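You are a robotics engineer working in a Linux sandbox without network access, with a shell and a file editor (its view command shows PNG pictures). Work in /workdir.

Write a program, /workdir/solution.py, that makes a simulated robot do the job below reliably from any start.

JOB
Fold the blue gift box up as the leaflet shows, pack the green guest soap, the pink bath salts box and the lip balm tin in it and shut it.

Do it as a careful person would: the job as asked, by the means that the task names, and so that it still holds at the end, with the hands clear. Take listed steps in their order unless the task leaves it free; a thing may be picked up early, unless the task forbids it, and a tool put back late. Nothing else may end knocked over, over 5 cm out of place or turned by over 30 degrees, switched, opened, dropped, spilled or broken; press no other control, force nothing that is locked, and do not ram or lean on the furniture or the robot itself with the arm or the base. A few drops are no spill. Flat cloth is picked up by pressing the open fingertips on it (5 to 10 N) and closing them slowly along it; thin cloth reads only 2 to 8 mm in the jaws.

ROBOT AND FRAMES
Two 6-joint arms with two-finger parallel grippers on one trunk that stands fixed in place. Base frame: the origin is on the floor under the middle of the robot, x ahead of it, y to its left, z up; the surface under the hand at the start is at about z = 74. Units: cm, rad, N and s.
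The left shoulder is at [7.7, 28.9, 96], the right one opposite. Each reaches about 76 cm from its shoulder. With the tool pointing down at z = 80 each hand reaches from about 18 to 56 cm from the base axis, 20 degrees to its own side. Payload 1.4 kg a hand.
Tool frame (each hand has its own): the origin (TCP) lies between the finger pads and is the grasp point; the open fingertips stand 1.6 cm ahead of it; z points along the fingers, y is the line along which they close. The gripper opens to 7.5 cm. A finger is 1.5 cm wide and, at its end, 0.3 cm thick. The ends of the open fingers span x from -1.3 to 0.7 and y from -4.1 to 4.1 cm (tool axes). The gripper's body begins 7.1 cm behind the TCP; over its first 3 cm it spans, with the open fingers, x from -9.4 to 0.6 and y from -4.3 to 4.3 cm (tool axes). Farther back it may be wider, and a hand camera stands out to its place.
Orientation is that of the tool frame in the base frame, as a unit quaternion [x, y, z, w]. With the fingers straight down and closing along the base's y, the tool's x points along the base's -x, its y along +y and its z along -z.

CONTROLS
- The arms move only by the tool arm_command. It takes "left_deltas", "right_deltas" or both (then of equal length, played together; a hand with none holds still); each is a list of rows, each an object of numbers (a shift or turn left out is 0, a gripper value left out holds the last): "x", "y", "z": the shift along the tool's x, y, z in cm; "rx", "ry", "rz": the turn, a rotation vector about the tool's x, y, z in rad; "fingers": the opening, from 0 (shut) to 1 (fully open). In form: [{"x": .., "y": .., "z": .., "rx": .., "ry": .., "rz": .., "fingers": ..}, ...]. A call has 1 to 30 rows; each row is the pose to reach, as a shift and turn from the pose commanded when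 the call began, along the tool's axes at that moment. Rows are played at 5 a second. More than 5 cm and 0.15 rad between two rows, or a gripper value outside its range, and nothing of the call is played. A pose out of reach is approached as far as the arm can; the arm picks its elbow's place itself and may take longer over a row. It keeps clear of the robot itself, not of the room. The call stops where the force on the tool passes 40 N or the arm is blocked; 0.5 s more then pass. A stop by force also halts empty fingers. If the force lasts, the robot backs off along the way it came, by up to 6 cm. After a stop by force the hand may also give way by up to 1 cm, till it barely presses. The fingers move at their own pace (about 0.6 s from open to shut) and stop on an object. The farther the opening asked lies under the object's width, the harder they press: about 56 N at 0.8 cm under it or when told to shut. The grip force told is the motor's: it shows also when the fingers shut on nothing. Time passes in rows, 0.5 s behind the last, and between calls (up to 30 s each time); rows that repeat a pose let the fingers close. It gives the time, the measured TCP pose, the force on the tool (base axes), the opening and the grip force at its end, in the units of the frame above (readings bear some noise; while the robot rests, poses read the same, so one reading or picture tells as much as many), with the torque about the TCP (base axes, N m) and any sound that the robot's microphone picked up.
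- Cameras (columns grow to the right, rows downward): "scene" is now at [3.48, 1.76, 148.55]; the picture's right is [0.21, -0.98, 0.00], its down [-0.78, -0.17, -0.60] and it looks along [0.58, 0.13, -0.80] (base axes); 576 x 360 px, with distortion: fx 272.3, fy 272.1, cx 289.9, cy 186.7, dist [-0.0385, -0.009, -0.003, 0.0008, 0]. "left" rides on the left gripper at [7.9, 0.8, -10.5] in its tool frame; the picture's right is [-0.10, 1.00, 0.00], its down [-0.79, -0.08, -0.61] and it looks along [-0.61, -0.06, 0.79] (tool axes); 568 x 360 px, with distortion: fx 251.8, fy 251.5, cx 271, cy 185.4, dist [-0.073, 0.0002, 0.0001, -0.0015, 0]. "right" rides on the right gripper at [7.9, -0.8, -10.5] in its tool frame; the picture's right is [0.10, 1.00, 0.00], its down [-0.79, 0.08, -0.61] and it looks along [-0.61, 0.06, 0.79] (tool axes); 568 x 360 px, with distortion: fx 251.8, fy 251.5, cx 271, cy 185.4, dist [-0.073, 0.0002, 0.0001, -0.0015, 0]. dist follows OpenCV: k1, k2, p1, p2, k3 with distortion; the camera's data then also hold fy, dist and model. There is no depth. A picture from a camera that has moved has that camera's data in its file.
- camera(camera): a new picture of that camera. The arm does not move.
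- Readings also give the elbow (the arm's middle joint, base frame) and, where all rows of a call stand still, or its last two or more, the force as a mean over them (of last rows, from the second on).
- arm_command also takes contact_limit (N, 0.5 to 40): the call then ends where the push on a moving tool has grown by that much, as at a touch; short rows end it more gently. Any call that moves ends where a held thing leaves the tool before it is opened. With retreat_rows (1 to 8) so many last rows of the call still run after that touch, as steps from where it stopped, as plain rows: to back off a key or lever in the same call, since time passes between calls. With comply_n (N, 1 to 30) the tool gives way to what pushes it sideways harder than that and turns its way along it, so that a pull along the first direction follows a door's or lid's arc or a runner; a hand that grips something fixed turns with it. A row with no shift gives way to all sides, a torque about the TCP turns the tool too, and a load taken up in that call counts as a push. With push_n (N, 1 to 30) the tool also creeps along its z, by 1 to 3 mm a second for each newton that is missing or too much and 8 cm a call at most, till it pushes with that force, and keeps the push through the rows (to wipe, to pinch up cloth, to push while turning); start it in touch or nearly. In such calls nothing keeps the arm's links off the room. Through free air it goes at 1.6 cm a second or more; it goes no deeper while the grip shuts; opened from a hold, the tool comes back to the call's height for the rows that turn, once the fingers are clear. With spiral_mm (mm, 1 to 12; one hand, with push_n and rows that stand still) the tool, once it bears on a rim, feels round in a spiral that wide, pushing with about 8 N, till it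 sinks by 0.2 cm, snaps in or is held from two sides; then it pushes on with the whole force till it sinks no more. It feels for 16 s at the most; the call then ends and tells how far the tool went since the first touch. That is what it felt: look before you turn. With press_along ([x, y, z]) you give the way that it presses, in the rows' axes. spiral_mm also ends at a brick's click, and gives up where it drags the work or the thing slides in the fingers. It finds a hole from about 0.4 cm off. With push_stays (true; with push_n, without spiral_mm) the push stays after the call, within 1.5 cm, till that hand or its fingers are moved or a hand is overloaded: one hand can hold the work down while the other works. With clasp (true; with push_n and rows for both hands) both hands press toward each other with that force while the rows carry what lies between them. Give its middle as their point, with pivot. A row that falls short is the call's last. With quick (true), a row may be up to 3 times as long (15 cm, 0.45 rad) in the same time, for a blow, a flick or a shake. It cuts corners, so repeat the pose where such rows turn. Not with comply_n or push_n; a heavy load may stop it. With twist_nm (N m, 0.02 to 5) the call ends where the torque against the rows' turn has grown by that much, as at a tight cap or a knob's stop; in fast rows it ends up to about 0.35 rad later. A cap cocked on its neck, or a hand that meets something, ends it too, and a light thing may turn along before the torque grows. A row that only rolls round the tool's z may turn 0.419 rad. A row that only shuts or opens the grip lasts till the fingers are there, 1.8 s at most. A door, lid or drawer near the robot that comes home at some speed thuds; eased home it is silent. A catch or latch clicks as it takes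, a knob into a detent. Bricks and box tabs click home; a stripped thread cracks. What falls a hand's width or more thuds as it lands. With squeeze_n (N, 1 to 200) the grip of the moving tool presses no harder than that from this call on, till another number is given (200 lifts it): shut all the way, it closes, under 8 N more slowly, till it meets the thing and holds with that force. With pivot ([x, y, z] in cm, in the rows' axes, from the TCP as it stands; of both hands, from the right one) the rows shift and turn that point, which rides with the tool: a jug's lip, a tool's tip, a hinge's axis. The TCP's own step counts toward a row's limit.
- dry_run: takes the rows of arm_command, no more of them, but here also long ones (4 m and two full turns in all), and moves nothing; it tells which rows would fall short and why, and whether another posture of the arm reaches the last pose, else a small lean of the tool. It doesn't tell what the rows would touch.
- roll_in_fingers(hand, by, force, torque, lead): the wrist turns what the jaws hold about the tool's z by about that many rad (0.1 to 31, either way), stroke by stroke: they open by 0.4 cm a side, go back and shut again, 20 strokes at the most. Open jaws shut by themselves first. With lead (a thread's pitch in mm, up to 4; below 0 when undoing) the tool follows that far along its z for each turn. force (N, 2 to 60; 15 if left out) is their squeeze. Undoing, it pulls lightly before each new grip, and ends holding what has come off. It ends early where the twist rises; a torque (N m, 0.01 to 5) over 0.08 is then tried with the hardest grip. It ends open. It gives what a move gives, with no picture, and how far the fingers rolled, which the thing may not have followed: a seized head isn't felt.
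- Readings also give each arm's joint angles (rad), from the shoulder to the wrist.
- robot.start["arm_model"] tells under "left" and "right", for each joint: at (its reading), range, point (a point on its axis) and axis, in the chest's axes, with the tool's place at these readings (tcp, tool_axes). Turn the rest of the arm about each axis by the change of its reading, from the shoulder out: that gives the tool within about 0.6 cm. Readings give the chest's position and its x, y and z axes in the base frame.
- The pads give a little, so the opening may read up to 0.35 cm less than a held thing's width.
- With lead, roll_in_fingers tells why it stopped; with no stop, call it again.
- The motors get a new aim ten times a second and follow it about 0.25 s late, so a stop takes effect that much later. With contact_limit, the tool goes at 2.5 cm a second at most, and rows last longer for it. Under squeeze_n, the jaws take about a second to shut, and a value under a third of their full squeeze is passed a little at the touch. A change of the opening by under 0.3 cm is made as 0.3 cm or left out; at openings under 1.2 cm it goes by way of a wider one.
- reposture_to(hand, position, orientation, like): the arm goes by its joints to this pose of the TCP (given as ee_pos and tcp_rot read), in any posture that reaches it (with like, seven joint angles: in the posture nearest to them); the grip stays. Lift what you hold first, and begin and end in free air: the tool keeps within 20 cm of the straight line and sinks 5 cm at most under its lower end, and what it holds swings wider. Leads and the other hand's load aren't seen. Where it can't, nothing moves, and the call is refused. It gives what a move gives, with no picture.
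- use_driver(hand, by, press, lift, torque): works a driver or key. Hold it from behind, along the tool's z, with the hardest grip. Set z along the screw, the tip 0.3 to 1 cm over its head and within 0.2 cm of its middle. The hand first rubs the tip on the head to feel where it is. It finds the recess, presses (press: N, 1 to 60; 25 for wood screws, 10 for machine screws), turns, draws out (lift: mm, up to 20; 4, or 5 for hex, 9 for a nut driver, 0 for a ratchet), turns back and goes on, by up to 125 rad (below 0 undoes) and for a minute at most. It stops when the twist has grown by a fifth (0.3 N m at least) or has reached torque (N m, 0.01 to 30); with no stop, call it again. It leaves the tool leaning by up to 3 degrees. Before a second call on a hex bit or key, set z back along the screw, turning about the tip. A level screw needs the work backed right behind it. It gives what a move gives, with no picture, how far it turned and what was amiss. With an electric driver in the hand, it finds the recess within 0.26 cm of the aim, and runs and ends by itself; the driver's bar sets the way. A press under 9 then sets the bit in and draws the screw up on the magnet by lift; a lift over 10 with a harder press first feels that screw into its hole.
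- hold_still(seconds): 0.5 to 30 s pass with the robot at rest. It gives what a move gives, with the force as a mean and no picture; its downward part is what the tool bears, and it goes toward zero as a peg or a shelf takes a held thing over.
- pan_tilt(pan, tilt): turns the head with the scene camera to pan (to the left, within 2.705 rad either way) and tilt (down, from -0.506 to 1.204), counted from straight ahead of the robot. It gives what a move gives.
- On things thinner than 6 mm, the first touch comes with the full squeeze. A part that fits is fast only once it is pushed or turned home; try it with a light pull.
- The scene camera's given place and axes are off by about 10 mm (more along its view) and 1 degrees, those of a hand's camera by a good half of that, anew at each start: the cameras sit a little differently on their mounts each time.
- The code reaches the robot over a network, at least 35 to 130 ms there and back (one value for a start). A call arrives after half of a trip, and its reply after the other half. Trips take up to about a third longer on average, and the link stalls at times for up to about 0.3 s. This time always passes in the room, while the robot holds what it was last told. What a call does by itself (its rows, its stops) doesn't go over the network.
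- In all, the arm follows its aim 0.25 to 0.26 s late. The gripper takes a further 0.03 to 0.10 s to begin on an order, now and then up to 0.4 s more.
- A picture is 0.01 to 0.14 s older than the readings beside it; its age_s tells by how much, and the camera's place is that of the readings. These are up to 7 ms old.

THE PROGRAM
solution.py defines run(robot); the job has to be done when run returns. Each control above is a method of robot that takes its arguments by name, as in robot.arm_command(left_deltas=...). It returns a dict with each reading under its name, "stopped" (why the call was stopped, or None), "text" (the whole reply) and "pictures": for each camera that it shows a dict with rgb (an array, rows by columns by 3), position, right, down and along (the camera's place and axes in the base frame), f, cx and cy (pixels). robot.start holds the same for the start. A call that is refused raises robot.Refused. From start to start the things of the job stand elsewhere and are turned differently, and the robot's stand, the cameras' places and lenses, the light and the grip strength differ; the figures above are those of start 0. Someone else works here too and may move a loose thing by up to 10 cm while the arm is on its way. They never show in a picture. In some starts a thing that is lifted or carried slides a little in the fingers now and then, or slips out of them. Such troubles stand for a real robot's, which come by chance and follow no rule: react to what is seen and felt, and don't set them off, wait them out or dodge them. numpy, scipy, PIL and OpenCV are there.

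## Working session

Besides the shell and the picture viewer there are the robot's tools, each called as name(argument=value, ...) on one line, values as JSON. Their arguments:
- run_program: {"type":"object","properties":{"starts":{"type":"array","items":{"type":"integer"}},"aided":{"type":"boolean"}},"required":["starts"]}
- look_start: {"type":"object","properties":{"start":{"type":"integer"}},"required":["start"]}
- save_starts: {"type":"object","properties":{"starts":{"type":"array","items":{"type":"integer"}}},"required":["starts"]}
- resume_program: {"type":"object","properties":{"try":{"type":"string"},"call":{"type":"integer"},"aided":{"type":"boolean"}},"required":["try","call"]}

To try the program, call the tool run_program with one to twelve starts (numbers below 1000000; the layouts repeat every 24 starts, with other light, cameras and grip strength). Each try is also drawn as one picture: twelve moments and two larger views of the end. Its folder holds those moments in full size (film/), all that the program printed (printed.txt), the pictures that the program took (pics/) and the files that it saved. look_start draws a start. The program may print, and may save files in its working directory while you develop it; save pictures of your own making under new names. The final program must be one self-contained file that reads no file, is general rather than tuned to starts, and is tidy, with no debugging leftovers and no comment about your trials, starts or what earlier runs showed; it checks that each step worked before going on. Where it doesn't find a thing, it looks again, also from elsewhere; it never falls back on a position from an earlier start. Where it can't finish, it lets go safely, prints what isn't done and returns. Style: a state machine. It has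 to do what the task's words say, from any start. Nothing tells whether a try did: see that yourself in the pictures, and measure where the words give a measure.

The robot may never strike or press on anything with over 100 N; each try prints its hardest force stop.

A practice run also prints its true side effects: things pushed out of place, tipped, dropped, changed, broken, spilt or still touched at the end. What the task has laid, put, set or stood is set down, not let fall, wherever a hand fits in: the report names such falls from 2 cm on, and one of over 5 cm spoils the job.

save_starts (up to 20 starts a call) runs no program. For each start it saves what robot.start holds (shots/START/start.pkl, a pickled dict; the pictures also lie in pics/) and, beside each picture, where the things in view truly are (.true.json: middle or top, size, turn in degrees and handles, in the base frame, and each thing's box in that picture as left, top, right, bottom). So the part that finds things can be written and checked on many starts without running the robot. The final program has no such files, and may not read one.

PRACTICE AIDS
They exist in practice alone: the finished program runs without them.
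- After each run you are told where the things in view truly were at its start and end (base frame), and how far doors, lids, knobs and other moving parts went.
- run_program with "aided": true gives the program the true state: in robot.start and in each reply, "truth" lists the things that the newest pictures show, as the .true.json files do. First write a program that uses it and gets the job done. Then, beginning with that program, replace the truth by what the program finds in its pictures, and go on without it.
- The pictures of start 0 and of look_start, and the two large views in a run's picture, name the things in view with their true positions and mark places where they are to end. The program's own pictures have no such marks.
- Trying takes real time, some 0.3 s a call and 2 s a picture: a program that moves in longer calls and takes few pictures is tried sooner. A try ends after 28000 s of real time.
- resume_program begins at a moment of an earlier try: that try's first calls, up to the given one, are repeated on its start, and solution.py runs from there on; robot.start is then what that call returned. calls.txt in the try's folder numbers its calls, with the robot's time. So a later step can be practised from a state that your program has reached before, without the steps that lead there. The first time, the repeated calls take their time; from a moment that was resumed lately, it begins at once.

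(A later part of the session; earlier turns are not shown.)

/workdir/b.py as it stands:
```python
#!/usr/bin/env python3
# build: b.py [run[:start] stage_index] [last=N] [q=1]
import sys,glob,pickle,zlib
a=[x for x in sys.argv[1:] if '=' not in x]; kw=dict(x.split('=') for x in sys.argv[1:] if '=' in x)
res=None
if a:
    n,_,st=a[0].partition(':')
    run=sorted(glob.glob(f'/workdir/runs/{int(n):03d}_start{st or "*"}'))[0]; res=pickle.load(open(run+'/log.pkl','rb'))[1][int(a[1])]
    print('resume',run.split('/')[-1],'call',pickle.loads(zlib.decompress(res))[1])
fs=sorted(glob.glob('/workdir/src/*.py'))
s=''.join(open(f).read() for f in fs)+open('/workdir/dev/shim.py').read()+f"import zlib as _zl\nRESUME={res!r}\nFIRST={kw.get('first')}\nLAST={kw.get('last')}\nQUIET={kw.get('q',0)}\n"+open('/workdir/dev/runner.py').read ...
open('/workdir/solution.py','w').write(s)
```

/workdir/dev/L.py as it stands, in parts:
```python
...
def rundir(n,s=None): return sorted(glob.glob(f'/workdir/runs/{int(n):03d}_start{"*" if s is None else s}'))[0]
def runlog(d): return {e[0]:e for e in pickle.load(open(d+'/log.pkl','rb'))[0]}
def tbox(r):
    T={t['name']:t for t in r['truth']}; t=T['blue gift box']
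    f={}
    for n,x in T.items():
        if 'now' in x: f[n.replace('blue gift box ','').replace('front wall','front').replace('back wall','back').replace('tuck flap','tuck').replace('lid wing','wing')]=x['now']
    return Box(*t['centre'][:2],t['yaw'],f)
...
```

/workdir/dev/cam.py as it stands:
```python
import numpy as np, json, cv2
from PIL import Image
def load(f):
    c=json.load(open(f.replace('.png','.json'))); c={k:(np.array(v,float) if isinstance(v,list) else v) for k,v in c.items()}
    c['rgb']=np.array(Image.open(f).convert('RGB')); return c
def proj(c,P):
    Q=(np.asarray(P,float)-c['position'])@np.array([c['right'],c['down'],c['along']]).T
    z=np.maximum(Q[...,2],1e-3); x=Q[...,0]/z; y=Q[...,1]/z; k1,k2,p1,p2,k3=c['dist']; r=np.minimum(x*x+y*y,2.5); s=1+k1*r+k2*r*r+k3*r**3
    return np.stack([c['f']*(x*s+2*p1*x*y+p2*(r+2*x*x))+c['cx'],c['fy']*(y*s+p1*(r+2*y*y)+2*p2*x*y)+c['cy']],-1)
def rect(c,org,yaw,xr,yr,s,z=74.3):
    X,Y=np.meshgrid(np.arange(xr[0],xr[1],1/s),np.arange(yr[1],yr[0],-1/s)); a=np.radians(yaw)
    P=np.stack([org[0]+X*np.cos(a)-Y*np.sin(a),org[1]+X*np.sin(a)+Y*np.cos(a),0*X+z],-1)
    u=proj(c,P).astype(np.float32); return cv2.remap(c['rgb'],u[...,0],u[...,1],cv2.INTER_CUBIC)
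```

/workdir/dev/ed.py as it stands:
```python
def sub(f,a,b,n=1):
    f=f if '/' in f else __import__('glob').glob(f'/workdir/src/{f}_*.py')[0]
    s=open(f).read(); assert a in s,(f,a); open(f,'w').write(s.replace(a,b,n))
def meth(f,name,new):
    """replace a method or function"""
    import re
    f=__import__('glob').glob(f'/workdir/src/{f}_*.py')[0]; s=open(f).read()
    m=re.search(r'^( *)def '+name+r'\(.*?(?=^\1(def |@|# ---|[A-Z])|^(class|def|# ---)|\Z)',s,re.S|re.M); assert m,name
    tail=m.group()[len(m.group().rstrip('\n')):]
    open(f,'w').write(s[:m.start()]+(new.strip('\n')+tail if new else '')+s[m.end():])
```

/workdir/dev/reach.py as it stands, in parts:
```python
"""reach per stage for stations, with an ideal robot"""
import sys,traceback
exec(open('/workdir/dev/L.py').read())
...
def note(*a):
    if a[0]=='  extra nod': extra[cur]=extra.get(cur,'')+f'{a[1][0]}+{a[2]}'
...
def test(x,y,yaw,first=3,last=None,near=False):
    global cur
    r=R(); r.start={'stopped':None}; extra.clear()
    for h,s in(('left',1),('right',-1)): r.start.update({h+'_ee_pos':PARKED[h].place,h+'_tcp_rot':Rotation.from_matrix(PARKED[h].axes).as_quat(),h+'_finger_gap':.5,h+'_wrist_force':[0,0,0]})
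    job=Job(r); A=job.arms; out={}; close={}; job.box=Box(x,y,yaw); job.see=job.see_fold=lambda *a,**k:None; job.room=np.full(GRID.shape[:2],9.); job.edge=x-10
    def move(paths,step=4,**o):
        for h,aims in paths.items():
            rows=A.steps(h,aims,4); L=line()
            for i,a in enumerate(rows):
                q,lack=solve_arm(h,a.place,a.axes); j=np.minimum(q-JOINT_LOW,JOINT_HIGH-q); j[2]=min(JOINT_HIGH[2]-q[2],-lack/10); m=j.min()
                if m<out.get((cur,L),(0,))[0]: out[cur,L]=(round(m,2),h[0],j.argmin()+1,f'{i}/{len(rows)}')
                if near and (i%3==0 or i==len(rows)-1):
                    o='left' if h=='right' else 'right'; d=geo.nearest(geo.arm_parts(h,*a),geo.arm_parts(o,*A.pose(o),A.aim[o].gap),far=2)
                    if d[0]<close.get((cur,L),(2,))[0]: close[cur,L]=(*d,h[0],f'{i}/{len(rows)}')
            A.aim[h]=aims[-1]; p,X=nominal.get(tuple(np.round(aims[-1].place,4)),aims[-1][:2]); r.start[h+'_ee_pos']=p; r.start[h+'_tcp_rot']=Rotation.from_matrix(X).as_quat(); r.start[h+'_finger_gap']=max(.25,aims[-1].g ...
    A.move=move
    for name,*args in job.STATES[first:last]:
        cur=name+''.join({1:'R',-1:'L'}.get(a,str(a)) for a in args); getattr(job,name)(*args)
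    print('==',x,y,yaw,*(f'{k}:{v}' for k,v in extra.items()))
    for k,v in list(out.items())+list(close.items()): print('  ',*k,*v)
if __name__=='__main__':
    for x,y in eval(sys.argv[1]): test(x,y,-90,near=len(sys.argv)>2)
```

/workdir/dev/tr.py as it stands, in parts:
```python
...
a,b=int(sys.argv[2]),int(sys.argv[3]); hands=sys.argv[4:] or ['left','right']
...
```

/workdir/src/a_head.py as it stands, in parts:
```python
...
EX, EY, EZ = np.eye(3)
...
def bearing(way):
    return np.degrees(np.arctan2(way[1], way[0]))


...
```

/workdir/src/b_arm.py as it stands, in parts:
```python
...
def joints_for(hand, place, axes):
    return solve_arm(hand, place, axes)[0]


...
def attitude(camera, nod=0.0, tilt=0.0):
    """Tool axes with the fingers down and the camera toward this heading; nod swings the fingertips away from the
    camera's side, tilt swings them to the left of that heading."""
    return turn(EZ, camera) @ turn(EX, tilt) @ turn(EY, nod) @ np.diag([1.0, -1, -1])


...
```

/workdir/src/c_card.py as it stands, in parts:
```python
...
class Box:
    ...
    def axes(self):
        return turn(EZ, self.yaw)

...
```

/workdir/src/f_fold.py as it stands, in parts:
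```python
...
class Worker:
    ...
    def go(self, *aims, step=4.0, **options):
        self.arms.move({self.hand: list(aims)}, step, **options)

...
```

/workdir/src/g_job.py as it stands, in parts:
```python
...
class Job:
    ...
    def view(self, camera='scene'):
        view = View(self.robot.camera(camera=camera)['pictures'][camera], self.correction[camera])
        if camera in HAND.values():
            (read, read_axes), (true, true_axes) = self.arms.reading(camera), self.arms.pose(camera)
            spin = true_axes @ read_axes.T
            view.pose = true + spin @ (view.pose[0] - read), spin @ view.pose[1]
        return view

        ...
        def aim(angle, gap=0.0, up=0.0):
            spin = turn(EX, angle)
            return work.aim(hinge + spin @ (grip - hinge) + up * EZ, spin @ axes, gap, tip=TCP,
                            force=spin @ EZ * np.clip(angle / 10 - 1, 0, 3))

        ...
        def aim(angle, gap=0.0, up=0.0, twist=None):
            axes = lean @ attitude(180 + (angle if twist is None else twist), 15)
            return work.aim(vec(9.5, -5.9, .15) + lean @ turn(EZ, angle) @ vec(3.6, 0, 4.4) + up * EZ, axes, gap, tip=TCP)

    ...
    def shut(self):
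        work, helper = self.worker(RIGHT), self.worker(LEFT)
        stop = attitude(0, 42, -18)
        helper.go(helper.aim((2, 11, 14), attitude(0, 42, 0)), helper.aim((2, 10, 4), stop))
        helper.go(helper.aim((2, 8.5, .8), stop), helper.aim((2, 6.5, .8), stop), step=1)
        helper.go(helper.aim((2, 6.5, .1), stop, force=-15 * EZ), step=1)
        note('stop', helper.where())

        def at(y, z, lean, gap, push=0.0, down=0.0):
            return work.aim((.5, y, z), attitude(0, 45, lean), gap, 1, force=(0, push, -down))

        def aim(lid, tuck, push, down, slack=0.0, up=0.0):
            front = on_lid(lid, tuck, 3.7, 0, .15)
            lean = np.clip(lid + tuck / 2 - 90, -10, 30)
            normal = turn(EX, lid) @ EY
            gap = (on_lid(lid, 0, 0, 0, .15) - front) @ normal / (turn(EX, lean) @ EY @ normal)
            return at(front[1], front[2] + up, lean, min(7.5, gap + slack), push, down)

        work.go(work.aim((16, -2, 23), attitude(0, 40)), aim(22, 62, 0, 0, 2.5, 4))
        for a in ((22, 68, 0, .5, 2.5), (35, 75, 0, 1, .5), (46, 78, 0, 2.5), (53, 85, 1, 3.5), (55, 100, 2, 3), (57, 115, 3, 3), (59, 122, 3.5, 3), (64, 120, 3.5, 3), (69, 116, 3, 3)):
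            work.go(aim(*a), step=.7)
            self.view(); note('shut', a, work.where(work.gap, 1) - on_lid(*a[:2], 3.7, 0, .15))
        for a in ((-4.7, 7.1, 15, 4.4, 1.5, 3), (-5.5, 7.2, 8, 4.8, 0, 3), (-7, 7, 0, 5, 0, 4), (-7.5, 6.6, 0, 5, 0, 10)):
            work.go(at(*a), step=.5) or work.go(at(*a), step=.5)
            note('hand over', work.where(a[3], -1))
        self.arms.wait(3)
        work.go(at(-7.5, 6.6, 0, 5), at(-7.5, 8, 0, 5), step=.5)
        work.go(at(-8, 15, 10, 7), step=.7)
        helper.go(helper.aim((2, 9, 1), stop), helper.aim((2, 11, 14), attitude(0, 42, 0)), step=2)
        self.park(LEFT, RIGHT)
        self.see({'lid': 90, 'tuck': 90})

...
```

resume_program(try="064_start0", call=370, aided=true)

```text
start 0: the program ran to its end; ended at 899 s after 44 calls; force stops 0; side effects: none; picture: runs/066_start0/film.png
truly, at the start (base frame, cm): blue gift box middle [39.3, 18.3, 74.1], turned -90.0 degrees; green guest soap middle [58.3, -31.9, 75.4], turned -119.0 degrees; blue gift box inside top [39.7, 18.3, 74.3], turned -90.0 degrees; pink bath salts box middle [51.5, -28.1, 75.4], turned -119.0 degrees; lip balm tin middle [44.7, -24.3, 75.3], turned -119.0 degrees; blue gift box right front ear middle [30.4, 6.2, 74.1], turned to -0.0 degrees (shut 90.0, open 0.0); blue gift box front wall middle [30.3, 18.3, 74.1], turned to 0.0 degrees (shut 90.0, open 0.0); blue gift box right outer wall middle [39.3, 5.3, 74.1], turned to -0.0 degrees (shut 90.0, open 0.0); blue gift box right wall top middle [39.3, 1.8, 74.1], turned to 0.0 degrees (shut 90.0, open 0.0); blue gift box right inner wall middle [39.3, -1.6, 74.1], turned to 0.0 degrees (shut 90.0, open 0.0); blue gift box right back ear middle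 [48.2, 6.2, 74.1], turned to 0.0 degrees (shut 90.0, open 0.0); blue gift box back wall middle [48.4, 18.3, 74.1], turned to -0.0 degrees (shut 90.0, open 0.0); wooden gift tray middle [51.5, -28.1, 74.5], turned -119.0 degrees; blue gift box left front ear middle [30.3, 30.4, 74.1], turned to -0.0 degrees (shut 90.0, open 0.0); blue gift box left outer wall middle [39.3, 31.3, 74.1], turned to -0.0 degrees (shut 90.0, open 0.0); blue gift box left wall top middle [39.3, 34.8, 74.1], turned to 0.0 degrees (shut 90.0, open 0.0)
truly, at the end (base frame, cm): blue gift box middle [40.7, 10.3, 74.1], turned -81.0 degrees; green guest soap middle [41.0, 16.1, 75.3], turned -171.0 degrees; blue gift box inside top [41.1, 10.3, 74.3], turned -81.0 degrees; pink bath salts box middle [41.6, 10.7, 75.3], turned -172.0 degrees; lip balm tin middle [42.3, 5.0, 75.2], turned -119.0 degrees; blue gift box left wall top middle [39.2, 19.7, 80.5], turned to 87.1 degrees (shut 90.0, open 0.0); blue gift box left outer wall middle [39.1, 20.0, 77.3], turned to 89.6 degrees (shut 90.0, open 0.0); blue gift box left inner wall middle [39.2, 19.3, 77.4], turned to 92.2 degrees (shut 90.0, open 0.0); blue gift box left lid wing middle [39.4, 18.8, 77.9], turned to 90.4 degrees (shut 90.0, open 0.0); wooden gift tray middle [51.5, -28.1, 74.5], turned -119.0 degrees; blue gift box lid middle [40.7, 10.3, 80.2], turned to 91.1 degrees (shut 90.0, open 0.0); blue gift box front wall middle [34.8, 9.3, 77.3], turned to 89.2 degrees (shut 90.0, open 0.0); blue gift box tuck flap middle [35.1, 9.3, 77.2], turned to 88.5 degrees (shut 90.0, open 0.0); blue gift box back wall middle [46.5, 11.2, 77.3], turned to 91.2 degrees (shut 90.0, open 0.0); blue gift box right front ear middle [39.0, 0.3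, 77.2], turned to 89.5 degrees (shut 90.0, open 0.0); blue gift box right wall top middle [42.3, 0.9, 80.5], turned to 88.1 degrees (shut 90.0, open 0.0)
truly, parts that move: blue gift box right front ear turns from 90 (shut) to 0 (open) degrees: -0 at the start, -0 to 89.5 on the way, 89.5 at the end; blue gift box front wall turns from 90 (shut) to 0 (open) degrees: 0 at the start, 0 to 89.9 on the way, 89.2 at the end; blue gift box right outer wall turns from 90 (shut) to 0 (open) degrees: -0 at the start, -0 to 89.6 on the way, 89.6 at the end; blue gift box right wall top turns from 90 (shut) to 0 (open) degrees: 0 at the start, 0 to 88.1 on the way, 88.1 at the end; blue gift box right inner wall turns from 90 (shut) to 0 (open) degrees: 0 at the start, 0 to 91.4 on the way, 91.3 at the end; blue gift box right back ear turns from 90 (shut) to 0 (open) degrees: 0 at the start, 0 to 0 on the way, 0 at the end; blue gift box back wall turns from 90 (shut) to 0 (open) degrees: -0 at the start, -0 to 91.2 on the way, 91.2 at the end; blue gift box left front ear turns from 90 (shut) to 0 (open) degrees: -0 at the start, -0 to -0 on the way, -0 at the end
## 27 lower_lid call 370
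373 lid down lid=40 tuck=61 Lwing=90 Rwing=90 back=91 Ltop=87 Rtop=88 front=90 Lin=92 Rin=91 Lout=90 (39.7, 10.7, -87.0, 0)
376 seen 178 0.0 err(-0.4 -0.1 -0.4) lid=18 
## 28 shut call 376
379 stop [ 2.55  6.65 -0.27] Rout=90 
382 shut (22, 68, 0, 0.5, 2.5) [ 0.56 -0.06 -0.49] tuck=75 lid=22 
384 shut (35, 75, 0, 1, 0.5) [ 0.49 -0.2   0.21] tuck=81 lid=31 
386 shut (46, 78, 0, 2.5) [ 0.57 -0.29  0.12] tuck=85 lid=42 
388 shut (53, 85, 1, 3.5) [ 0.72 -0.3  -0.26] tuck=92 lid=52 
390 shut (55, 100, 2, 3) [ 0.9  -0.26 -0.51] tuck=97 lid=59 Rfe=90 (40.3, 10.6, -85.0, 0)
392 shut (57, 115, 3, 3) [ 1.11 -0.35 -0.69] tuck=108 lid=64 
394 shut (59, 122, 3.5, 3) [ 1.43 -0.28 -0.85] tuck=112 lid=67 (40.8, 10.5, -82.0, 0)
396 shut (64, 120, 3.5, 3) [ 1.48 -0.16 -0.66] tuck=110 lid=70 
398 shut (69, 116, 3, 3) [ 1.44 -0.21 -0.83] tuck=103 lid=76 
400 hand over [ 1.27 -0.68  7.6 ] tuck=98 lid=81 
402 hand over [ 0.96 -0.62  7.48]  
404 hand over [ 0.71 -1.07  6.95] tuck=94 lid=86 
406 hand over [ 1.04 -1.62  6.02] tuck=88 lid=91 
414 seen 163 0.0 err(-0.4 -0.0 -0.0)  
ALL DONE
```

```bash
cd /workdir && python3 - <<'EOF'
exec(open('/workdir/dev/ed.py').read())
sub('g',"self.view(); note('shut'","note('shut'")
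sub('g',"""        helper.go(helper.aim((2, 11, 14), attitude(0, 42, 0)), helper.aim((2, 10, 4), stop))
        helper.go(helper.aim((2, 8.5, .8), stop), helper.aim((2, 6.5, .8), stop), step=1)
        helper.go(helper.aim((2, 6.5, .1), stop, force=-15 * EZ), step=1)
""","""        helper.go(helper.aim((2, 11, 14), attitude(0, 42, 0)), helper.aim((0, 10, 4), stop))
        helper.go(helper.aim((-.5, 8.5, .8), stop), helper.aim((-.5, 6.5, .8), stop), step=1)
        helper.go(helper.aim((-.5, 6.5, .1), stop, force=-15 * EZ), step=1)
""")
sub('g',"helper.aim((2, 9, 1), stop)","helper.aim((0, 9, 1), stop)")
sub('dev/reach.py',"        cur=name+","        if name in('pick','place_blank','calibrate_arms'): continue\n        if name=='put': job.carried=('soap',NOD); job.see=lambda *a,**k:type('V',(),{'gift':lambda *a:None})()\n        cur=name+")
sub('dev/reach.py',"    for x,y in eval(sys.argv[1]): test(x,y,-90,near=len(sys.argv)>2)","    for x,y in eval(sys.argv[1]): test(x,y,-90,int(os.environ.get('F',3)),int(os.environ.get('L',99)),near=len(sys.argv)>2)")
sub('dev/reach.py',"import sys,traceback","import sys,traceback,os\nNOD=int(os.environ.get('NOD',30))")
EOF
F=18 python3 dev/reach.py "((38,10),(38,14),(41,10),(36,8),(41,13))" near
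```

```text
== 38 10 -90
== 38 14 -90
== 41 10 -90
== 36 8 -90
== 41 13 -90
```

```bash
cd /workdir && F=18 python3 dev/reach.py "((38,17),(38,20),(43,10),(44,14))" | cut -c1-100; ./b.py q=1
```

```text
== 38 17 -90
   put put:426 -0.17 r 3 14/15
   put put:428 -0.09 r 3 0/3
   put put:433 -0.17 r 3 3/4
   wingR wing:464/clamp_front:445 -0.08 l 6 19/23
   wingR wing:486 -0.04 l 6 4/5
   wingL wing:466 -0.01 l 6 0/3
== 38 20 -90
   put put:428 -0.37 r 3 0/3
   put put:432 -0.26 r 3 0/1
   put put:433 -0.45 r 3 3/4
   put put:426 -0.45 r 3 15/16
   put put:434 -0.07 r 3 0/6
   wingR wing:464/clamp_front:445 -0.18 l 6 19/23
   wingR wing:471 -0.01 r 3 21/22
   wingR wing:486 -0.13 l 6 4/5
   wingL wing:466 -0.1 l 6 0/3
   wingL wing:476 -0.06 l 6 11/12
   wingL wing:481 -0.06 l 6 3/4
   tuck tuck:500 -0.0 l 6 0/7
   tuck tuck:509 -0.09 l 6 8/9
   lower_lid lower_lid:521 -0.12 l 6 2/7
   lower_lid lower_lid:526 -0.02 l 4 3/4
   shut shut:547 -0.13 r 3 23/24
   shut shut:549 -0.04 r 3 0/2
== 43 10 -90
   shut shut:532 -0.13 l 3 6/7
   shut shut:533 -0.04 l 3 0/3
   shut shut:557 -0.01 l 3 2/8
== 44 14 -90
   put put:433 -0.16 r 3 3/4
   put put:426 -0.16 r 3 13/14
   put put:428 -0.1 r 3 0/3
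   put put:432 -0.03 r 3 0/1
   wingL wing:466 -0.05 l 4 2/3
   lower_lid lower_lid:526 -0.12 l 4 3/4
   shut shut:532 -0.21 l 3 6/7
   shut shut:533 -0.12 l 3 0/3
   shut shut:547 -0.22 r 3 23/24
   shut shut:549 -0.11 r 3 0/2
   shut shut:557 -0.09 l 3 2/8
```

run_program(starts=[1,2,17], aided=true)

```text
start 1: the program ran to its end; ended at 948 s after 428 calls; force stops 0; side effects: none; picture: runs/067_start1/film.png
truly, at the start (base frame, cm): blue gift box middle [42.7, 20.6, 74.1], turned -27.0 degrees; green guest soap middle [36.6, -16.6, 75.4], turned 37.0 degrees; blue gift box inside top [42.8, 21.0, 74.3], turned -27.0 degrees; pink bath salts box middle [41.3, -22.8, 75.4], turned 37.0 degrees; lip balm tin middle [46.1, -29.1, 75.3], turned 37.0 degrees; blue gift box left front ear middle [27.8, 18.1, 74.1], turned to -0.0 degrees (shut 90.0, open 0.0); blue gift box front wall middle [38.6, 12.5, 74.1], turned to 0.0 degrees (shut 90.0, open 0.0); blue gift box left outer wall middle [31.0, 26.4, 74.1], turned to -0.0 degrees (shut 90.0, open 0.0); wooden gift tray middle [41.3, -22.8, 74.5], turned 37.0 degrees; blue gift box left wall top middle [27.9, 28.0, 74.1], turned to -0.0 degrees (shut 90.0, open 0.0); blue gift box left inner wall middle [24.9, 29.5, 74.1], turned to 0.0 degrees (shut 90.0, open 0.0); blue gift box right front ear middle [49.5, 7.2, 74.1], turned to -0.0 degrees (shut 90.0, open 0.0); blue gift box left back ear middle [35.8, 34.0, 74.1], turned to 0.0 degrees (shut 90.0, open 0.0); blue gift box back wall middle [46.7, 28.7, 74.1], turned to -0.0 degrees (shut 90.0, open 0.0); blue gift box right outer wall middle [54.3, 14.8, 74.1], turned to -0.0 degrees (shut 90.0, open 0.0); blue gift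 box right wall top middle [57.4, 13.2, 74.1], turned to 0.0 degrees (shut 90.0, open 0.0)
truly, at the end (base frame, cm): blue gift box middle [39.1, 10.2, 74.1], turned -79.0 degrees; green guest soap middle [38.8, 15.8, 75.3], turned 13.0 degrees; blue gift box inside top [39.5, 10.3, 74.3], turned -79.0 degrees; pink bath salts box middle [40.0, 10.2, 75.3], turned 14.0 degrees; blue gift box left lid wing middle [37.1, 18.6, 81.8], turned to 90.1 degrees (shut 90.0, open 0.0); blue gift box left wall top middle [37.3, 19.5, 80.5], turned to 84.9 degrees (shut 90.0, open 0.0); blue gift box left front ear middle [34.1, 18.9, 77.1], turned to 89.5 degrees (shut 90.0, open 0.0); wooden gift tray middle [41.0, -23.1, 74.5], turned 39.0 degrees; blue gift box left outer wall middle [37.2, 19.8, 77.3], turned to 89.6 degrees (shut 90.0, open 0.0); blue gift box left inner wall middle [37.3, 19.1, 77.4], turned to 94.5 degrees (shut 90.0, open 0.0); blue gift box left back ear middle [40.4, 20.1, 77.1], turned to 89.5 degrees (shut 90.0, open 0.0); blue gift box tuck flap middle [32.9, 8.9, 86.2], turned to 51.5 degrees (shut 90.0, open 0.0); blue gift box lid middle [40.1, 10.4, 83.7], turned to 54.1 degrees (shut 90.0, open 0.0); blue gift box front wall middle [33.4, 9.0, 77.3], turned to 90.8 degrees (shut 90.0, open 0.0); blue gift box back wall middle [44.8, 11.3, 77.3], turned to 91.2 degrees (shut 90.0, open 0.0); blue gift box right lid wing middle [40.5, 1.5, 81.8], turned to 88.3 degrees (shut 90.0, open 0.0)
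truly, parts that move: blue gift box left front ear turns from 90 (shut) to 0 (open) degrees: -0 at the start, -26 to 140.1 on the way, 89.5 at the end; blue gift box front wall turns from 90 (shut) to 0 (open) degrees: 0 at the start, 0 to 145.7 on the way, 90.8 at the end; blue gift box left outer wall turns from 90 (shut) to 0 (open) degrees: -0 at the start, -0 to 90.4 on the way, 89.6 at the end; blue gift box left wall top turns from 90 (shut) to 0 (open) degrees: -0 at the start, -0 to 157 on the way, 84.9 at the end; blue gift box left inner wall turns from 90 (shut) to 0 (open) degrees: 0 at the start, -1.6 to 108.1 on the way, 94.5 at the end; blue gift box right front ear turns from 90 (shut) to 0 (open) degrees: -0 at the start, -26 to 141.4 on the way, 89.5 at the end; blue gift box left back ear turns from 90 (shut) to 0 (open) degrees: 0 at the start, 0 to 159.9 on the way, 89.5 at the end; blue gift box back wall turns from 90 (shut) to 0 (open) degrees: -0 at the start, -0.6 to 91.8 on the way, 91.2 at the end
273   STOP stopped in row 3 (left hand): the held thing left the tool; the commanded pose is now the measured one
409   STOP stopped in row 2 (right hand): the held thing left the tool; the commanded pose is now the measured one
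ALL DONE

start 2: the program ran to its end; ended at 163 s after 82 calls; force stops 0; side effects: gift box is still touched; picture: runs/067_start2/film.png
truly, at the start (base frame, cm): blue gift box middle [45.6, 24.0, 74.1], turned -96.0 degrees; green guest soap middle [37.9, -20.6, 75.4], turned 137.0 degrees; blue gift box inside top [46.0, 24.0, 74.3], turned -96.0 degrees; pink bath salts box middle [43.2, -14.9, 75.4], turned 137.0 degrees; lip balm tin middle [48.5, -9.2, 75.3], turned 137.0 degrees; blue gift box right front ear middle [35.5, 12.8, 74.1], turned to -0.0 degrees (shut 90.0, open 0.0); blue gift box front wall middle [36.6, 24.9, 74.1], turned to 0.0 degrees (shut 90.0, open 0.0); blue gift box right outer wall middle [44.3, 11.1, 74.1], turned to -0.0 degrees (shut 90.0, open 0.0); blue gift box right wall top middle [44.0, 7.6, 74.1], turned to 0.0 degrees (shut 90.0, open 0.0); blue gift box right inner wall middle [43.7, 4.2, 74.1], turned to 0.0 degrees (shut 90.0, open 0.0); wooden gift tray middle [43.2, -14.9, 74.5], turned 137.0 degrees; blue gift box right back ear middle [53.3, 11.1, 74.1], turned to 0.0 degrees (shut 90.0, open 0.0); blue gift box left front ear middle [37.9, 37.0, 74.1], turned to -0.0 degrees (shut 90.0, open 0.0); blue gift box back wall middle [54.6, 23.2, 74.1], turned to -0.0 degrees (shut 90.0, open 0.0); blue gift box left outer wall middle [46.9, 37.0, 74.1], turned to -0.0 degrees (shut 90.0, open 0.0); blue gift box left wall top middle [47.2, 40.4, 74.1], turned to 0.0 degrees (shut 90.0, open 0.0)
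truly, at the end (base frame, cm): blue gift box middle [37.2, 18.4, 74.1], turned -90.0 degrees; blue gift box inside top [37.6, 18.4, 74.3], turned -90.0 degrees; pink bath salts box middle [43.2, -14.9, 75.4], turned 137.0 degrees; lip balm tin middle [48.5, -9.2, 75.3], turned 137.0 degrees; blue gift box back wall middle [46.3, 18.3, 74.1], turned to 0.0 degrees (shut 90.0, open 0.0); blue gift box right outer wall middle [37.1, 5.4, 74.2], turned to 0.5 degrees (shut 90.0, open 0.0); blue gift box right back ear middle [46.0, 6.2, 74.2], turned to 0.2 degrees (shut 90.0, open 0.0); blue gift box right wall top middle [37.1, 1.9, 74.2], turned to 0.4 degrees (shut 90.0, open 0.0); blue gift box front wall middle [28.3, 18.4, 75.1], turned to 18.6 degrees (shut 90.0, open 0.0); blue gift box right front ear middle [28.3, 6.3, 75.1], turned to 0.5 degrees (shut 90.0, open 0.0); blue gift box left inner wall middle [37.4, 38.3, 74.2], turned to 0.0 degrees (shut 90.0, open 0.0); blue gift box right inner wall middle [37.0, -1.5, 74.3], turned to -0.0 degrees (shut 90.0, open 0.0); blue gift box left back ear middle [46.2, 27.8, 76.8], turned to 90.0 degrees (shut 90.0, open 0.0); blue gift box left wall top middle [37.3, 34.9, 74.2], turned to 0.1 degrees (shut 90.0, open 0.0); blue gift box lid middle [55.1, 18.2, 74.2], turned to 0.0 degrees (shut 90.0, open 0.0); blue gift box right lid wing middle [55.1, 7.2, 74.2], turned to 0.1 degrees (shut 90.0, open 0.0)
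truly, parts that move: blue gift box right front ear turns from 90 (shut) to 0 (open) degrees: -0 at the start, -0 to 0.6 on the way, 0.5 at the end; blue gift box front wall turns from 90 (shut) to 0 (open) degrees: 0 at the start, -0.1 to 43.8 on the way, 18.6 at the end; blue gift box right outer wall turns from 90 (shut) to 0 (open) degrees: -0 at the start, -0 to 1.2 on the way, 0.5 at the end; blue gift box right wall top turns from 90 (shut) to 0 (open) degrees: 0 at the start, 0 to 0.4 on the way, 0.4 at the end; blue gift box right inner wall turns from 90 (shut) to 0 (open) degrees: 0 at the start, 0 to 0 on the way, -0 at the end; blue gift box right back ear turns from 90 (shut) to 0 (open) degrees: 0 at the start, 0 to 0.2 on the way, 0.2 at the end; blue gift box left front ear turns from 90 (shut) to 0 (open) degrees: -0 at the start, -0 to 0.2 on the way, 0.2 at the end; blue gift box back wall turns from 90 (shut) to 0 (open) degrees: -0 at the start, -0 to 0.5 on the way, 0 at the end
74   !! right hand out of reach, approached as f row 8 (row 8: the arm would meet the other arm; short by 1.1 cm and 0.0 rad)
81   STOP stopped in row 17 (right hand): the arm was blocked (hand on something outside); the commanded pose is now the measured one
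FAILED 5 tip_floor stopped in row 17 (right hand): the arm was blocked (hand on something outside); the commanded pose is now the measured one

start 17: the program ran to its end; ended at 153 s after 80 calls; force stops 0; side effects: gift box right inner is still touched; picture: runs/067_start17/film.png
truly, at the start (base frame, cm): blue gift box middle [48.8, 25.1, 74.1], turned -100.0 degrees; green guest soap middle [72.2, -23.3, 75.4], turned -111.0 degrees; blue gift box inside top [49.2, 25.1, 74.3], turned -100.0 degrees; pink bath salts box middle [64.9, -20.4, 75.4], turned -111.0 degrees; lip balm tin middle [57.6, -17.6, 75.3], turned -111.0 degrees; blue gift box right front ear middle [38.0, 14.7, 74.1], turned to -0.0 degrees (shut 90.0, open 0.0); blue gift box front wall middle [39.9, 26.7, 74.1], turned to 0.0 degrees (shut 90.0, open 0.0); blue gift box right outer wall middle [46.6, 12.3, 74.1], turned to -0.0 degrees (shut 90.0, open 0.0); blue gift box right wall top middle [46.0, 8.9, 74.1], turned to 0.0 degrees (shut 90.0, open 0.0); blue gift box right inner wall middle [45.4, 5.5, 74.1], turned to 0.0 degrees (shut 90.0, open 0.0); blue gift box right back ear middle [55.6, 11.7, 74.1], turned to 0.0 degrees (shut 90.0, open 0.0); blue gift box left front ear middle [42.1, 38.6, 74.1], turned to -0.0 degrees (shut 90.0, open 0.0); blue gift box back wall middle [57.8, 23.6, 74.1], turned to -0.0 degrees (shut 90.0, open 0.0); blue gift box left outer wall middle [51.0, 37.9, 74.1], turned to -0.0 degrees (shut 90.0, open 0.0); wooden gift tray middle [64.9, -20.4, 74.5], turned -111.0 degrees; blue gift box left wall top middle [51.6, 41.4, 74.1], turned to 0.0 degrees (shut 90.0, open 0.0)
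truly, at the end (base frame, cm): blue gift box middle [2.8, 22.0, 20.1], turned -105.0 degrees; green guest soap middle [72.2, -23.3, 75.4], turned -111.0 degrees; blue gift box inside top [2.5, 21.8, 19.9], turned -105.0 degrees; pink bath salts box middle [64.9, -20.4, 75.4], turned -111.0 degrees; lip balm tin middle [57.6, -17.6, 75.3], turned -111.0 degrees; blue gift box right inner wall middle [-0.8, 10.4, 35.9], turned to -1.6 degrees (shut 90.0, open 0.0); blue gift box right front ear middle [8.3, 17.7, 33.4], turned to 1.2 degrees (shut 90.0, open 0.0)
truly, parts that move: blue gift box right front ear turns from 90 (shut) to 0 (open) degrees: -0 at the start, -0 to 1.2 on the way, 1.2 at the end; blue gift box front wall turns from 90 (shut) to 0 (open) degrees: 0 at the start, 0 to 0.1 on the way, 0.1 at the end; blue gift box right outer wall turns from 90 (shut) to 0 (open) degrees: -0 at the start, -2.8 to -0 on the way, -2.8 at the end; blue gift box right wall top turns from 90 (shut) to 0 (open) degrees: 0 at the start, -1.8 to 0.6 on the way, -1.8 at the end; blue gift box right inner wall turns from 90 (shut) to 0 (open) degrees: 0 at the start, -1.8 to 0 on the way, -1.6 at the end; blue gift box right back ear turns from 90 (shut) to 0 (open) degrees: 0 at the start, -0.1 to 0 on the way, 0 at the end; blue gift box left front ear turns from 90 (shut) to 0 (open) degrees: -0 at the start, -0 to 0.2 on the way, 0.2 at the end; blue gift box back wall turns from 90 (shut) to 0 (open) degrees: -0 at the start, -0 to -0 on the way, 0 at the end
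FAILED 5 tip_floor the box is not in sight
```

```bash
cd /workdir && ls -l --time-style=full-iso runs/067_start*/{notes.txt,film.png,calls.txt} runs/063_start*/{notes.txt,film.png} | awk '{print $7,$9}'; ls -l --time-style=full-iso runs/067_start*/pics | awk '{print $7,$9}' | sort | sed -n '4,9p;$p'; tail -22 runs/067_start17/notes.txt | cut -c1-160; echo; tail -12 runs/067_start2/notes.txt | cut -c1-160; echo; tail -32 runs/067_start1/notes.txt | cut -c1-160
```

```text
00:00:00.000000000 runs/063_start1/film.png
08:29:14.621565203 runs/063_start1/notes.txt
00:00:00.000000000 runs/063_start15/film.png
08:30:36.595424195 runs/063_start15/notes.txt
00:00:00.000000000 runs/063_start17/film.png
08:29:11.624388039 runs/063_start17/notes.txt
00:00:00.000000000 runs/063_start2/film.png
08:28:53.254116480 runs/063_start2/notes.txt
00:00:00.000000000 runs/067_start1/calls.txt
00:00:00.000000000 runs/067_start1/film.png
09:27:43.627736488 runs/067_start1/notes.txt
00:00:00.000000000 runs/067_start17/calls.txt
00:00:00.000000000 runs/067_start17/film.png
09:11:31.673906443 runs/067_start17/notes.txt
00:00:00.000000000 runs/067_start2/calls.txt
00:00:00.000000000 runs/067_start2/film.png
09:11:48.606872674 runs/067_start2/notes.txt
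 
 
 
 
 
00:00:00.000000000 000_left.json
00:00:00.000000000 470_scene.png
33 looks right 6  
45 looks left 5  
46 seen 192 0.0 err(1.9 0.3 0.2)  
46 calibration [0.9 1.  1.3 0.7 1.2 1.9 1.6 1.  1.7 1.  1. ]  
47 calibrated err(-0.4 -0.0 0.1) [ 0.3 -0.2  0.7  0.7  2.4  2.9] [-0.4 -0.3  1.2  0.6 -0.2 -0. ]  
## 3 place_blank call 47
47 station 29.0 38.5 10.0  
47 slide [-1.2   0.31] 0.94  
54 seen 408 0.0 err(-0.5 -0.0 0.2)  (39.1, 10.0, -90.0, 0)
## 4 back_ear -1 call 54
57 holding right [-5.43  1.36 -0.36]  
58 seen 334 0.0 err(-0.5 -0.0 0.0)  
63 edge 0 -0.04 [-0.16  0.1 ]  
64 carried 0.06 43.31 Lbe=43 
70 swept 156.06 4.16 Lbe=159 
74 seen 334 0.0 err(-0.5 0.0 -0.0) Lbe=95 
74 fold left back ear 100  
## 5 tip_floor call 74
78   !! heard thud
78 holding right [-10.71 -14.66  -6.58] Rout=-2 (6.4, 16.8, -114.0, 113)
79 seen 0 0.68 err(33.5 -9.2 21.0)  (5.1, 19.1, -111.0, 115)
FAILED 5 tip_floor the box is not in sight

53 carried 0.0 43.79 Lbe=44 
59 swept 158.08 4.02 Lbe=162 
63 seen 339 0.0 err(0.9 0.2 0.4) Lbe=97 
63 fold left back ear 104  
## 5 tip_floor call 63
67 holding right [-2.8  -8.59 -0.39]  
68 seen 319 0.0 err(0.9 0.2 0.6)  
71 pinched 0.2 Lbe=90 
72 tipped front=44 (35.5, 18.4, -90.0, 45)
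74   !! right hand out of reach, approached as f row 8 (row 8: the arm would meet the other arm; short by 1.1 cm and 0.0 rad)
81   STOP stopped in row 17 (right hand): the arm was blocked (hand on something outside); the commanded pose is now the measured one
FAILED 5 tip_floor stopped in row 17 (right hand): the arm was blocked (hand on something outside); the commanded pose is now the measured one

357 squeezed 0.6 Rwing=172 lid=-2 
363 seen 226 0.0 err(-0.6 0.3 0.3) Rwing=88 
## 25 wing -1 call 363
366 clamped 0.23  
368 seen 159 0.0 err(-0.6 0.1 -0.1)  
371 wing pinched 0.21 Lwing=-1 
373 twisted Lwing=110 tuck=-5 
378 squeezed 0.7 Lwing=172 tuck=0 
## 26 tuck call 379
382 tuck pinched 0.21 tuck=4 Lwing=90 
384 tuck bent tuck=105 lid=-24 back=84 
392 seen 202 0.0 err(-0.5 0.2 0.0) tuck=62 lid=-8 back=91 (38.0, 10.4, -85.0, 0)
## 27 lower_lid call 392
395 lid down lid=40 
398 seen 180 0.0 err(-0.6 0.2 -0.8) lid=18 
## 28 shut call 398
401 stop [-0.18  6.18 -0.38]  (37.5, 10.3, -83.0, 0)
403 shut (22, 68, 0, 0.5, 2.5) [ 0.6  -0.69 -0.68] tuck=74 lid=26 
404 shut (35, 75, 0, 1, 0.5) [ 0.64 -0.81 -0.27] tuck=82 lid=35 
405 shut (46, 78, 0, 2.5) [ 0.63 -0.77  0.2 ] lid=44 
406 shut (53, 85, 1, 3.5) [ 0.76 -0.92 -0.34] tuck=85 lid=56 
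407 shut (55, 100, 2, 3) [ 1.16 -0.96 -0.95] tuck=88 lid=65 (38.2, 10.2, -82.0, 0)
408 shut (57, 115, 3, 3) [ 1.22 -1.52 -1.16] tuck=93 lid=71 
409   STOP stopped in row 2 (right hand): the held thing left the tool; the commanded pose is now the measured one
410 shut (59, 122, 3.5, 3) [ 1.62 -1.32 -1.51] tuck=88 lid=76 (38.9, 10.1, -79.0, 0)
411 shut (64, 120, 3.5, 3) [ 1.5  -1.18 -1.14]  
412 shut (69, 116, 3, 3) [ 1.34 -0.94 -0.66] tuck=85 
414 hand over [ 0.93 -0.98  7.71] tuck=78 lid=82 
416 hand over [ 0.99 -0.83  7.36] tuck=63 lid=84 
418 hand over [ 0.92 -0.91  7.14] tuck=59 
420 hand over [ 0.86 -1.17  6.78] lid=87 tuck=49 
428 seen 161 0.0 err(-0.7 -0.1 -0.3) tuck=52 lid=54 
```

```bash
cd /workdir && cat dev/tr.py | head -30; cat > dev/st.py <<'EOF'
"""st.py RUN:S a b : hand poses in the true box frame per call"""
exec(open('/workdir/dev/L.py').read())
n,_,s=sys.argv[1].partition(':'); L=runlog(rundir(n,s or None)); b=None
def att(R):
    z=R[:,2]; return 'z(%.2f %.2f %.2f) cam%.0f'%(*z,bearing(R[:,0]))
for c,e in L.items():
    r=e[3]
    if any(t['name']=='blue gift box' for t in r.get('truth',[])) and (b is None or c<=int(sys.argv[2])): b=tbox(r)
    if int(sys.argv[2])<=c<=int(sys.argv[3]) and 'left_ee_pos' in r:
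        out=[]
        for h in sys.argv[4:] or ('left','right'):
            a=e[2][h]; out+=[h[0],b.axes.T@(r[h+'_ee_pos']-b.origin),'aim',b.axes.T@(a[0]-b.origin),att(b.axes.T@a[1]),'F',(b.axes.T@r[h+'_wrist_force']).round(0),r[h+'_finger_gap'],'q',np.delete(r[h+'_joint angles'],2)]
        t=[t for t in r['truth'] if t['name']=='blue gift box']
        print(c,*out,(t[0]['centre'],t[0]['yaw']) if t else '')
EOF
python3 dev/st.py 67:17 74 78 right;  python3 dev/st.py 67:2 72 81 right
```

```text
#!/usr/bin/env python3
# tr.py run a b : per call: tips in true box frame, forces, angles
import sys,glob,pickle; sys.path.insert(0,'/workdir/dev')
import numpy as np, geo
from scipy.spatial.transform import Rotation as Rot
run=sorted(glob.glob(f'/workdir/runs/{int(sys.argv[1]):03d}_*'))[0]; L,_=pickle.load(open(run+'/log.pkl','rb'))
a,b=int(sys.argv[2]),int(sys.argv[3]); hands=sys.argv[4:] or ['left','right']
def short(n):
    n=n.replace('blue gift box ','').replace('right ','R').replace('left ','L')
    for a,b in(('front ear','fe'),('back ear','be'),('outer wall','out'),('wall top','top'),('inner wall','in'),('lid wing','wing'),('front wall','front'),('back wall','back'),('tuck flap','tuck')): n=n.replace(a,b)
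    return n
ang={};c=None
for n,name,aim,r in L:
    ch={}
    for t in r.get('truth',[]):
        if t['name']=='blue gift box': c=np.array([*t['centre'][:2],74.]); RB=geo.Rz(t['yaw']); bx=(*t['centre'][:2],t['yaw'],t['tilt'])
        if 'now' in t:
            if abs(t['now']-ang.get(short(t['name']),0))>.5: ch[short(t['name'])]=t['now']
            ang[short(t['name'])]=t['now']
    if not a<=n<=b or c is None or 'left_ee_pos' not in r: continue
    s=f'{n} '
    for h in hands:
        p=np.array(r[h+'_ee_pos']); R=Rot.from_quat(r[h+'_tcp_rot']).as_matrix(); g=r[h+'_finger_gap']
        s+=f"{h[0]} {np.round(RB.T@(p+R@[0,0,1.6]-c),2)} g{g} F{np.round(RB.T@r[h+'_wrist_force'],0)} "
        P={k:v for k,v in geo.hand_parts(h,g).items()}; P={k:v@R.T+p for k,v in P.items() if not k.startswith('tip')}
        d=geo.nearest(P,geo.panels(ang,c,RB),far=.5)
        if d[1]: s+=str(d)
    print(s,bx,ch or '')
75 r [4.98 1.52 6.6 ] aim [5.94 1.11 6.  ] z(-0.40 0.07 -0.91) cam-92 F [-1.  3. -1.] 0.0 q [0.64 0.83 1.42 0.55 1.28 0.69] ([39.1, 9.9, 74.1], -90.0)
76 r [ 1.05 -8.66 13.05] aim [ 2.03 -8.78 12.65] z(-0.34 0.16 -0.93) cam4 F [-1.  1. -0.] 0.0 q [ 1.05  0.54  1.59  0.59  1.54 -0.55] ([39.1, 9.9, 74.1], -90.0)
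77 r [ 1.   -8.8   3.35] aim [ 2.03 -8.78  3.15] z(-0.34 0.16 -0.93) cam4 F [ 1. -1.  1.] 0.0 q [ 1.05  0.72  1.74  0.28  1.54 -0.56] ([39.1, 9.9, 74.1], -90.0)
78 r [  9.5  -14.74  -4.91] aim [ 10.34 -14.66  -4.94] z(-0.06 -0.05 -1.00) cam0 F [ 1. -0.  1.] 0.0 q [ 1.05  0.87  1.82  0.4   1.49 -0.53] ([6.4, 16.8, 21.4], -114.0)
72 r [ 3.25 -6.64  1.58] aim [ 11.3  -11.11  -7.26] z(-0.02 -0.05 -1.00) cam1 F [ 0. -0. 25.] 0.0 q [ 1.14  0.99  1.27  0.56  1.57 -0.48] ([35.5, 18.4, 78.3], -90.0)
73 r [ 3.26 -6.63  1.57] aim [ 11.3  -11.11  -7.26] z(-0.02 -0.05 -1.00) cam1 F [-0. -0. 24.] 0.0 q [ 1.14  0.99  1.27  0.56  1.57 -0.48] ([36.8, 18.4, 76.2], -90.0)
74 r [ 3.37 -6.61  8.57] aim [ 2.71 -6.29  9.  ] z(-0.32 0.15 -0.94) cam4 F [ 3. -1. -0.] 0.0 q [ 1.14  0.87  1.2   0.75  1.58 -0.48] ([36.9, 18.4, 76.2], -90.0)
75 r [ 3.35 -6.6   8.62] aim [ 2.74 -6.23  8.24] z(-0.32 0.15 -0.94) cam4 F [ 0. -0.  0.] 0.0 q [ 1.14  0.87  1.2   0.75  1.58 -0.48] ([37.2, 18.3, 74.2], -90.0)
76 r [ 3.35 -6.6   8.62] aim [ 2.74 -6.23  8.24] z(-0.32 0.15 -0.94) cam4 F [ 2. -0.  0.] 0.0 q [ 1.14  0.87  1.2   0.75  1.58 -0.48] ([37.2, 18.3, 74.2], -90.0)
77 r [ 3.3  -6.6   8.62] aim [ 2.74 -6.23  8.24] z(-0.32 0.15 -0.94) cam4 F [ 0. -0.  0.] 0.0 q [ 1.14  0.87  1.2   0.75  1.58 -0.48] ([37.2, 18.3, 74.2], -90.0)
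78 r [ 3.29 -6.61  8.62] aim [ 2.74 -6.23  8.24] z(-0.32 0.15 -0.94) cam4 F [ 1. -1. -0.] 0.0 q [ 1.14  0.87  1.2   0.75  1.58 -0.48] ([37.2, 18.3, 74.2], -90.0)
79 r [ 4.89  4.9  12.54] aim [ 4.64  5.67 12.31] z(-0.57 -0.01 -0.82) cam-89 F [ 2. -4. -1.] 0.0 q [0.72 1.02 0.9  0.84 1.12 0.79] ([37.2, 18.3, 74.2], -90.0)
80 r [4.78 5.09 3.18] aim [4.64 5.67 2.81] z(-0.57 -0.01 -0.82) cam-89 F [ 2. -0.  1.] 0.0 q [0.72 1.15 1.02 0.58 1.12 0.8 ] ([37.2, 18.3, 74.2], -90.0)
81 r [4.82 4.51 1.68] aim [ 14.76  -0.21 -10.9 ] z(-0.16 -0.13 -0.98) cam-91 F [-2.  1.  1.] 0.0 q [0.72 1.18 1.03 0.56 1.1  0.79] ([37.2, 18.4, 74.1], -90.0)
```

View /workdir/runs/067_start2/film.png

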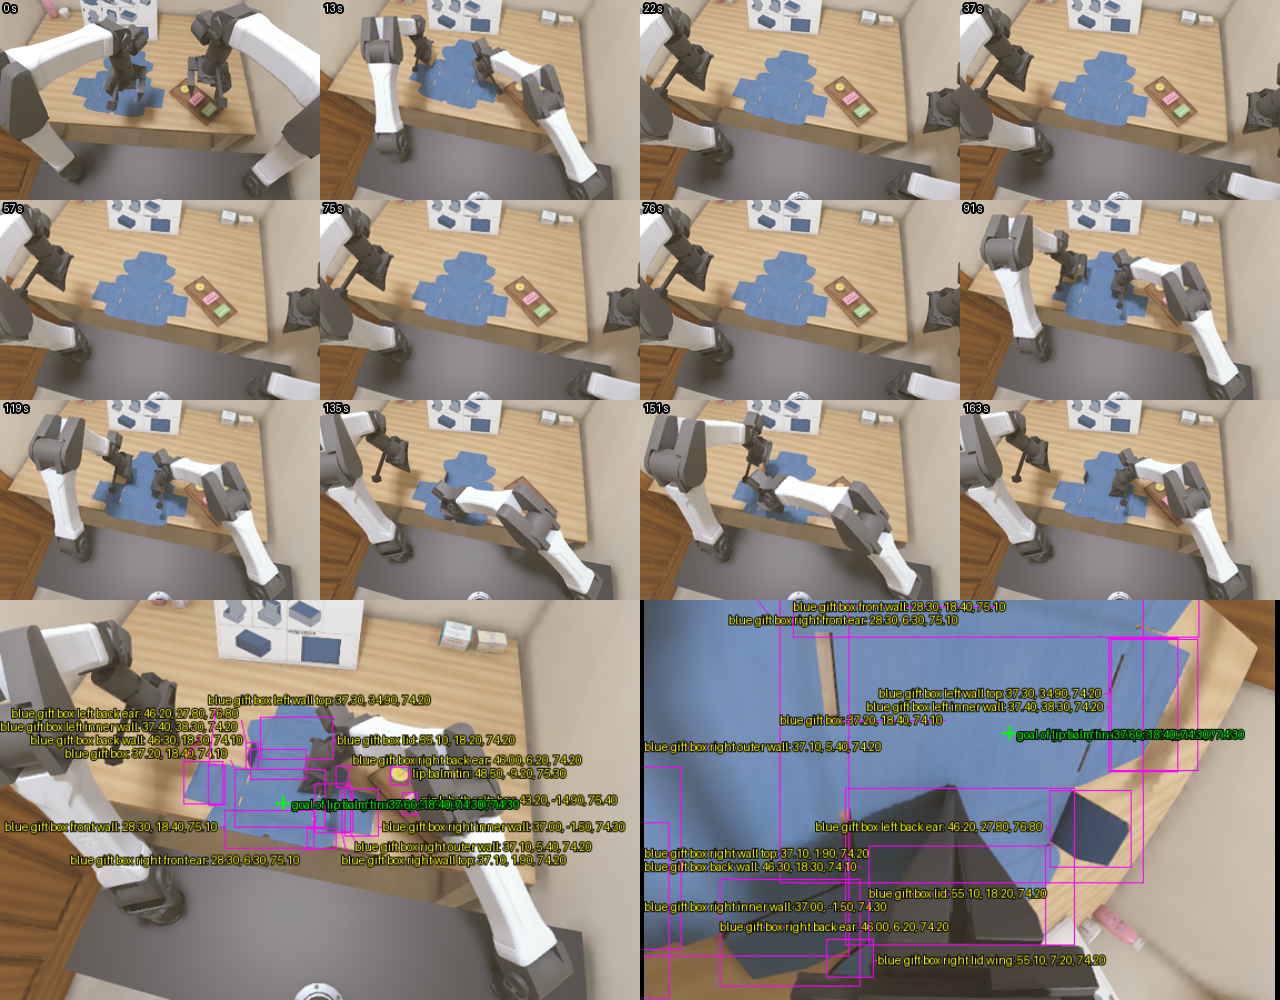

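```bash
cd /workdir && cat > /tmp/c2.py <<'EOF'
exec(open('/workdir/dev/L.py').read())
for d in [rundir(62),rundir(67,1),rundir(67,2),rundir(67,17)]:
    out=[]; prev=None
    for c,e in runlog(d).items():
        r=e[3]
        if e[1]!='arm_command': continue
        for h in('left','right'):
            a=e[2][h]; off=np.linalg.norm(a[0]-r[h+'_ee_pos'])
            if off>11 and (prev!=(h,round(off))): out.append((c,h[0],round(off,1),(joints_for(h,*a[:2])-np.delete(r[h+'_joint angles'],2)).round(2),bool(r['stopped']))); prev=(h,round(off))
    print(d); [print('  ',*o) for o in out]
EOF
python3 /tmp/c2.py; grep -n "^81\|^ *81" runs/067_start2/calls.txt | cut -c1-200; head -8 runs/067_start17/notes.txt; F=4 L=7 python3 dev/reach.py "((43,10),(45,10),(45,13))" near
```

```text
/workdir/runs/062_start0
   47 r 12.7 [-0.02  0.12  0.09  0.13  0.16 -0.1 ] False
   68 r 12.4 [-0.02  0.12  0.09  0.15 -0.04 -0.05] False
   82 r 14.5 [-0.01  0.13  0.1   0.14  0.24 -0.12] False
   89 r 14.5 [-0.01  0.13  0.1   0.14  0.24 -0.12] False
   95 r 14.5 [-0.01  0.13  0.1   0.13  0.24 -0.12] False
   195 l 12.2 [ 0.01  0.07  0.07  0.27  0.03 -0.03] False
   232 r 12.1 [-0.02  0.09  0.08  0.21 -0.03 -0.11] False
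/workdir/runs/067_start1
   68 r 14.3 [-0.01  0.14  0.08  0.15  0.18 -0.09] False
   103 r 16.1 [-0.    0.16  0.08  0.16  0.26 -0.1 ] False
   194 r 12.1 [-0.    0.13  0.07  0.14  0.06 -0.06] False
   216 l 13.5 [ 0.01  0.08  0.06  0.32  0.05 -0.12] False
   216 r 12.1 [-0.    0.13  0.07  0.14  0.06 -0.06] False
   217 l 13.3 [ 0.01  0.08  0.06  0.32  0.05 -0.12] False
   253 r 13.0 [-0.01  0.11  0.07  0.23 -0.02 -0.09] False
   273 r 13.8 [-0.    0.12  0.07  0.23 -0.08 -0.15] True
/workdir/runs/067_start2
   46 r 13.1 [-0.01  0.15  0.09  0.06  0.15 -0.03] False
   81 r 16.7 [-0.01  0.16  0.12  0.09  0.26 -0.05] True
/workdir/runs/067_start17
   57 r 12.2 [-0.01  0.12  0.08  0.11  0.17 -0.04] False
81:81 163.3 s arm_command
## 0 survey call 0
5 seen 212 0.0 err(1.9 0.8 0.2)  (48.8, 25.1, -100.0, 0)
## 1 place_blank call 5
5 station 34.0 42.0 10.0  
5   extra nod right 30  
5 slide [-5.03 -8.64] 5.68  
12 seen 195 0.0 err(1.8 0.5 -0.5)  (44.0, 16.7, -95.0, 0)
12 slide [-3.77 -6.62] 5.49  
== 43 10 -90
   tip_floor tip_floor:180 1.6 body j6 l 13/14
== 45 10 -90
   tip_floor tip_floor:180 1.6 body j6 l 13/14
== 45 13 -90 tip_floor:r+1
   tip_floor tip_floor:180 1.6 body j6 l 13/14
```

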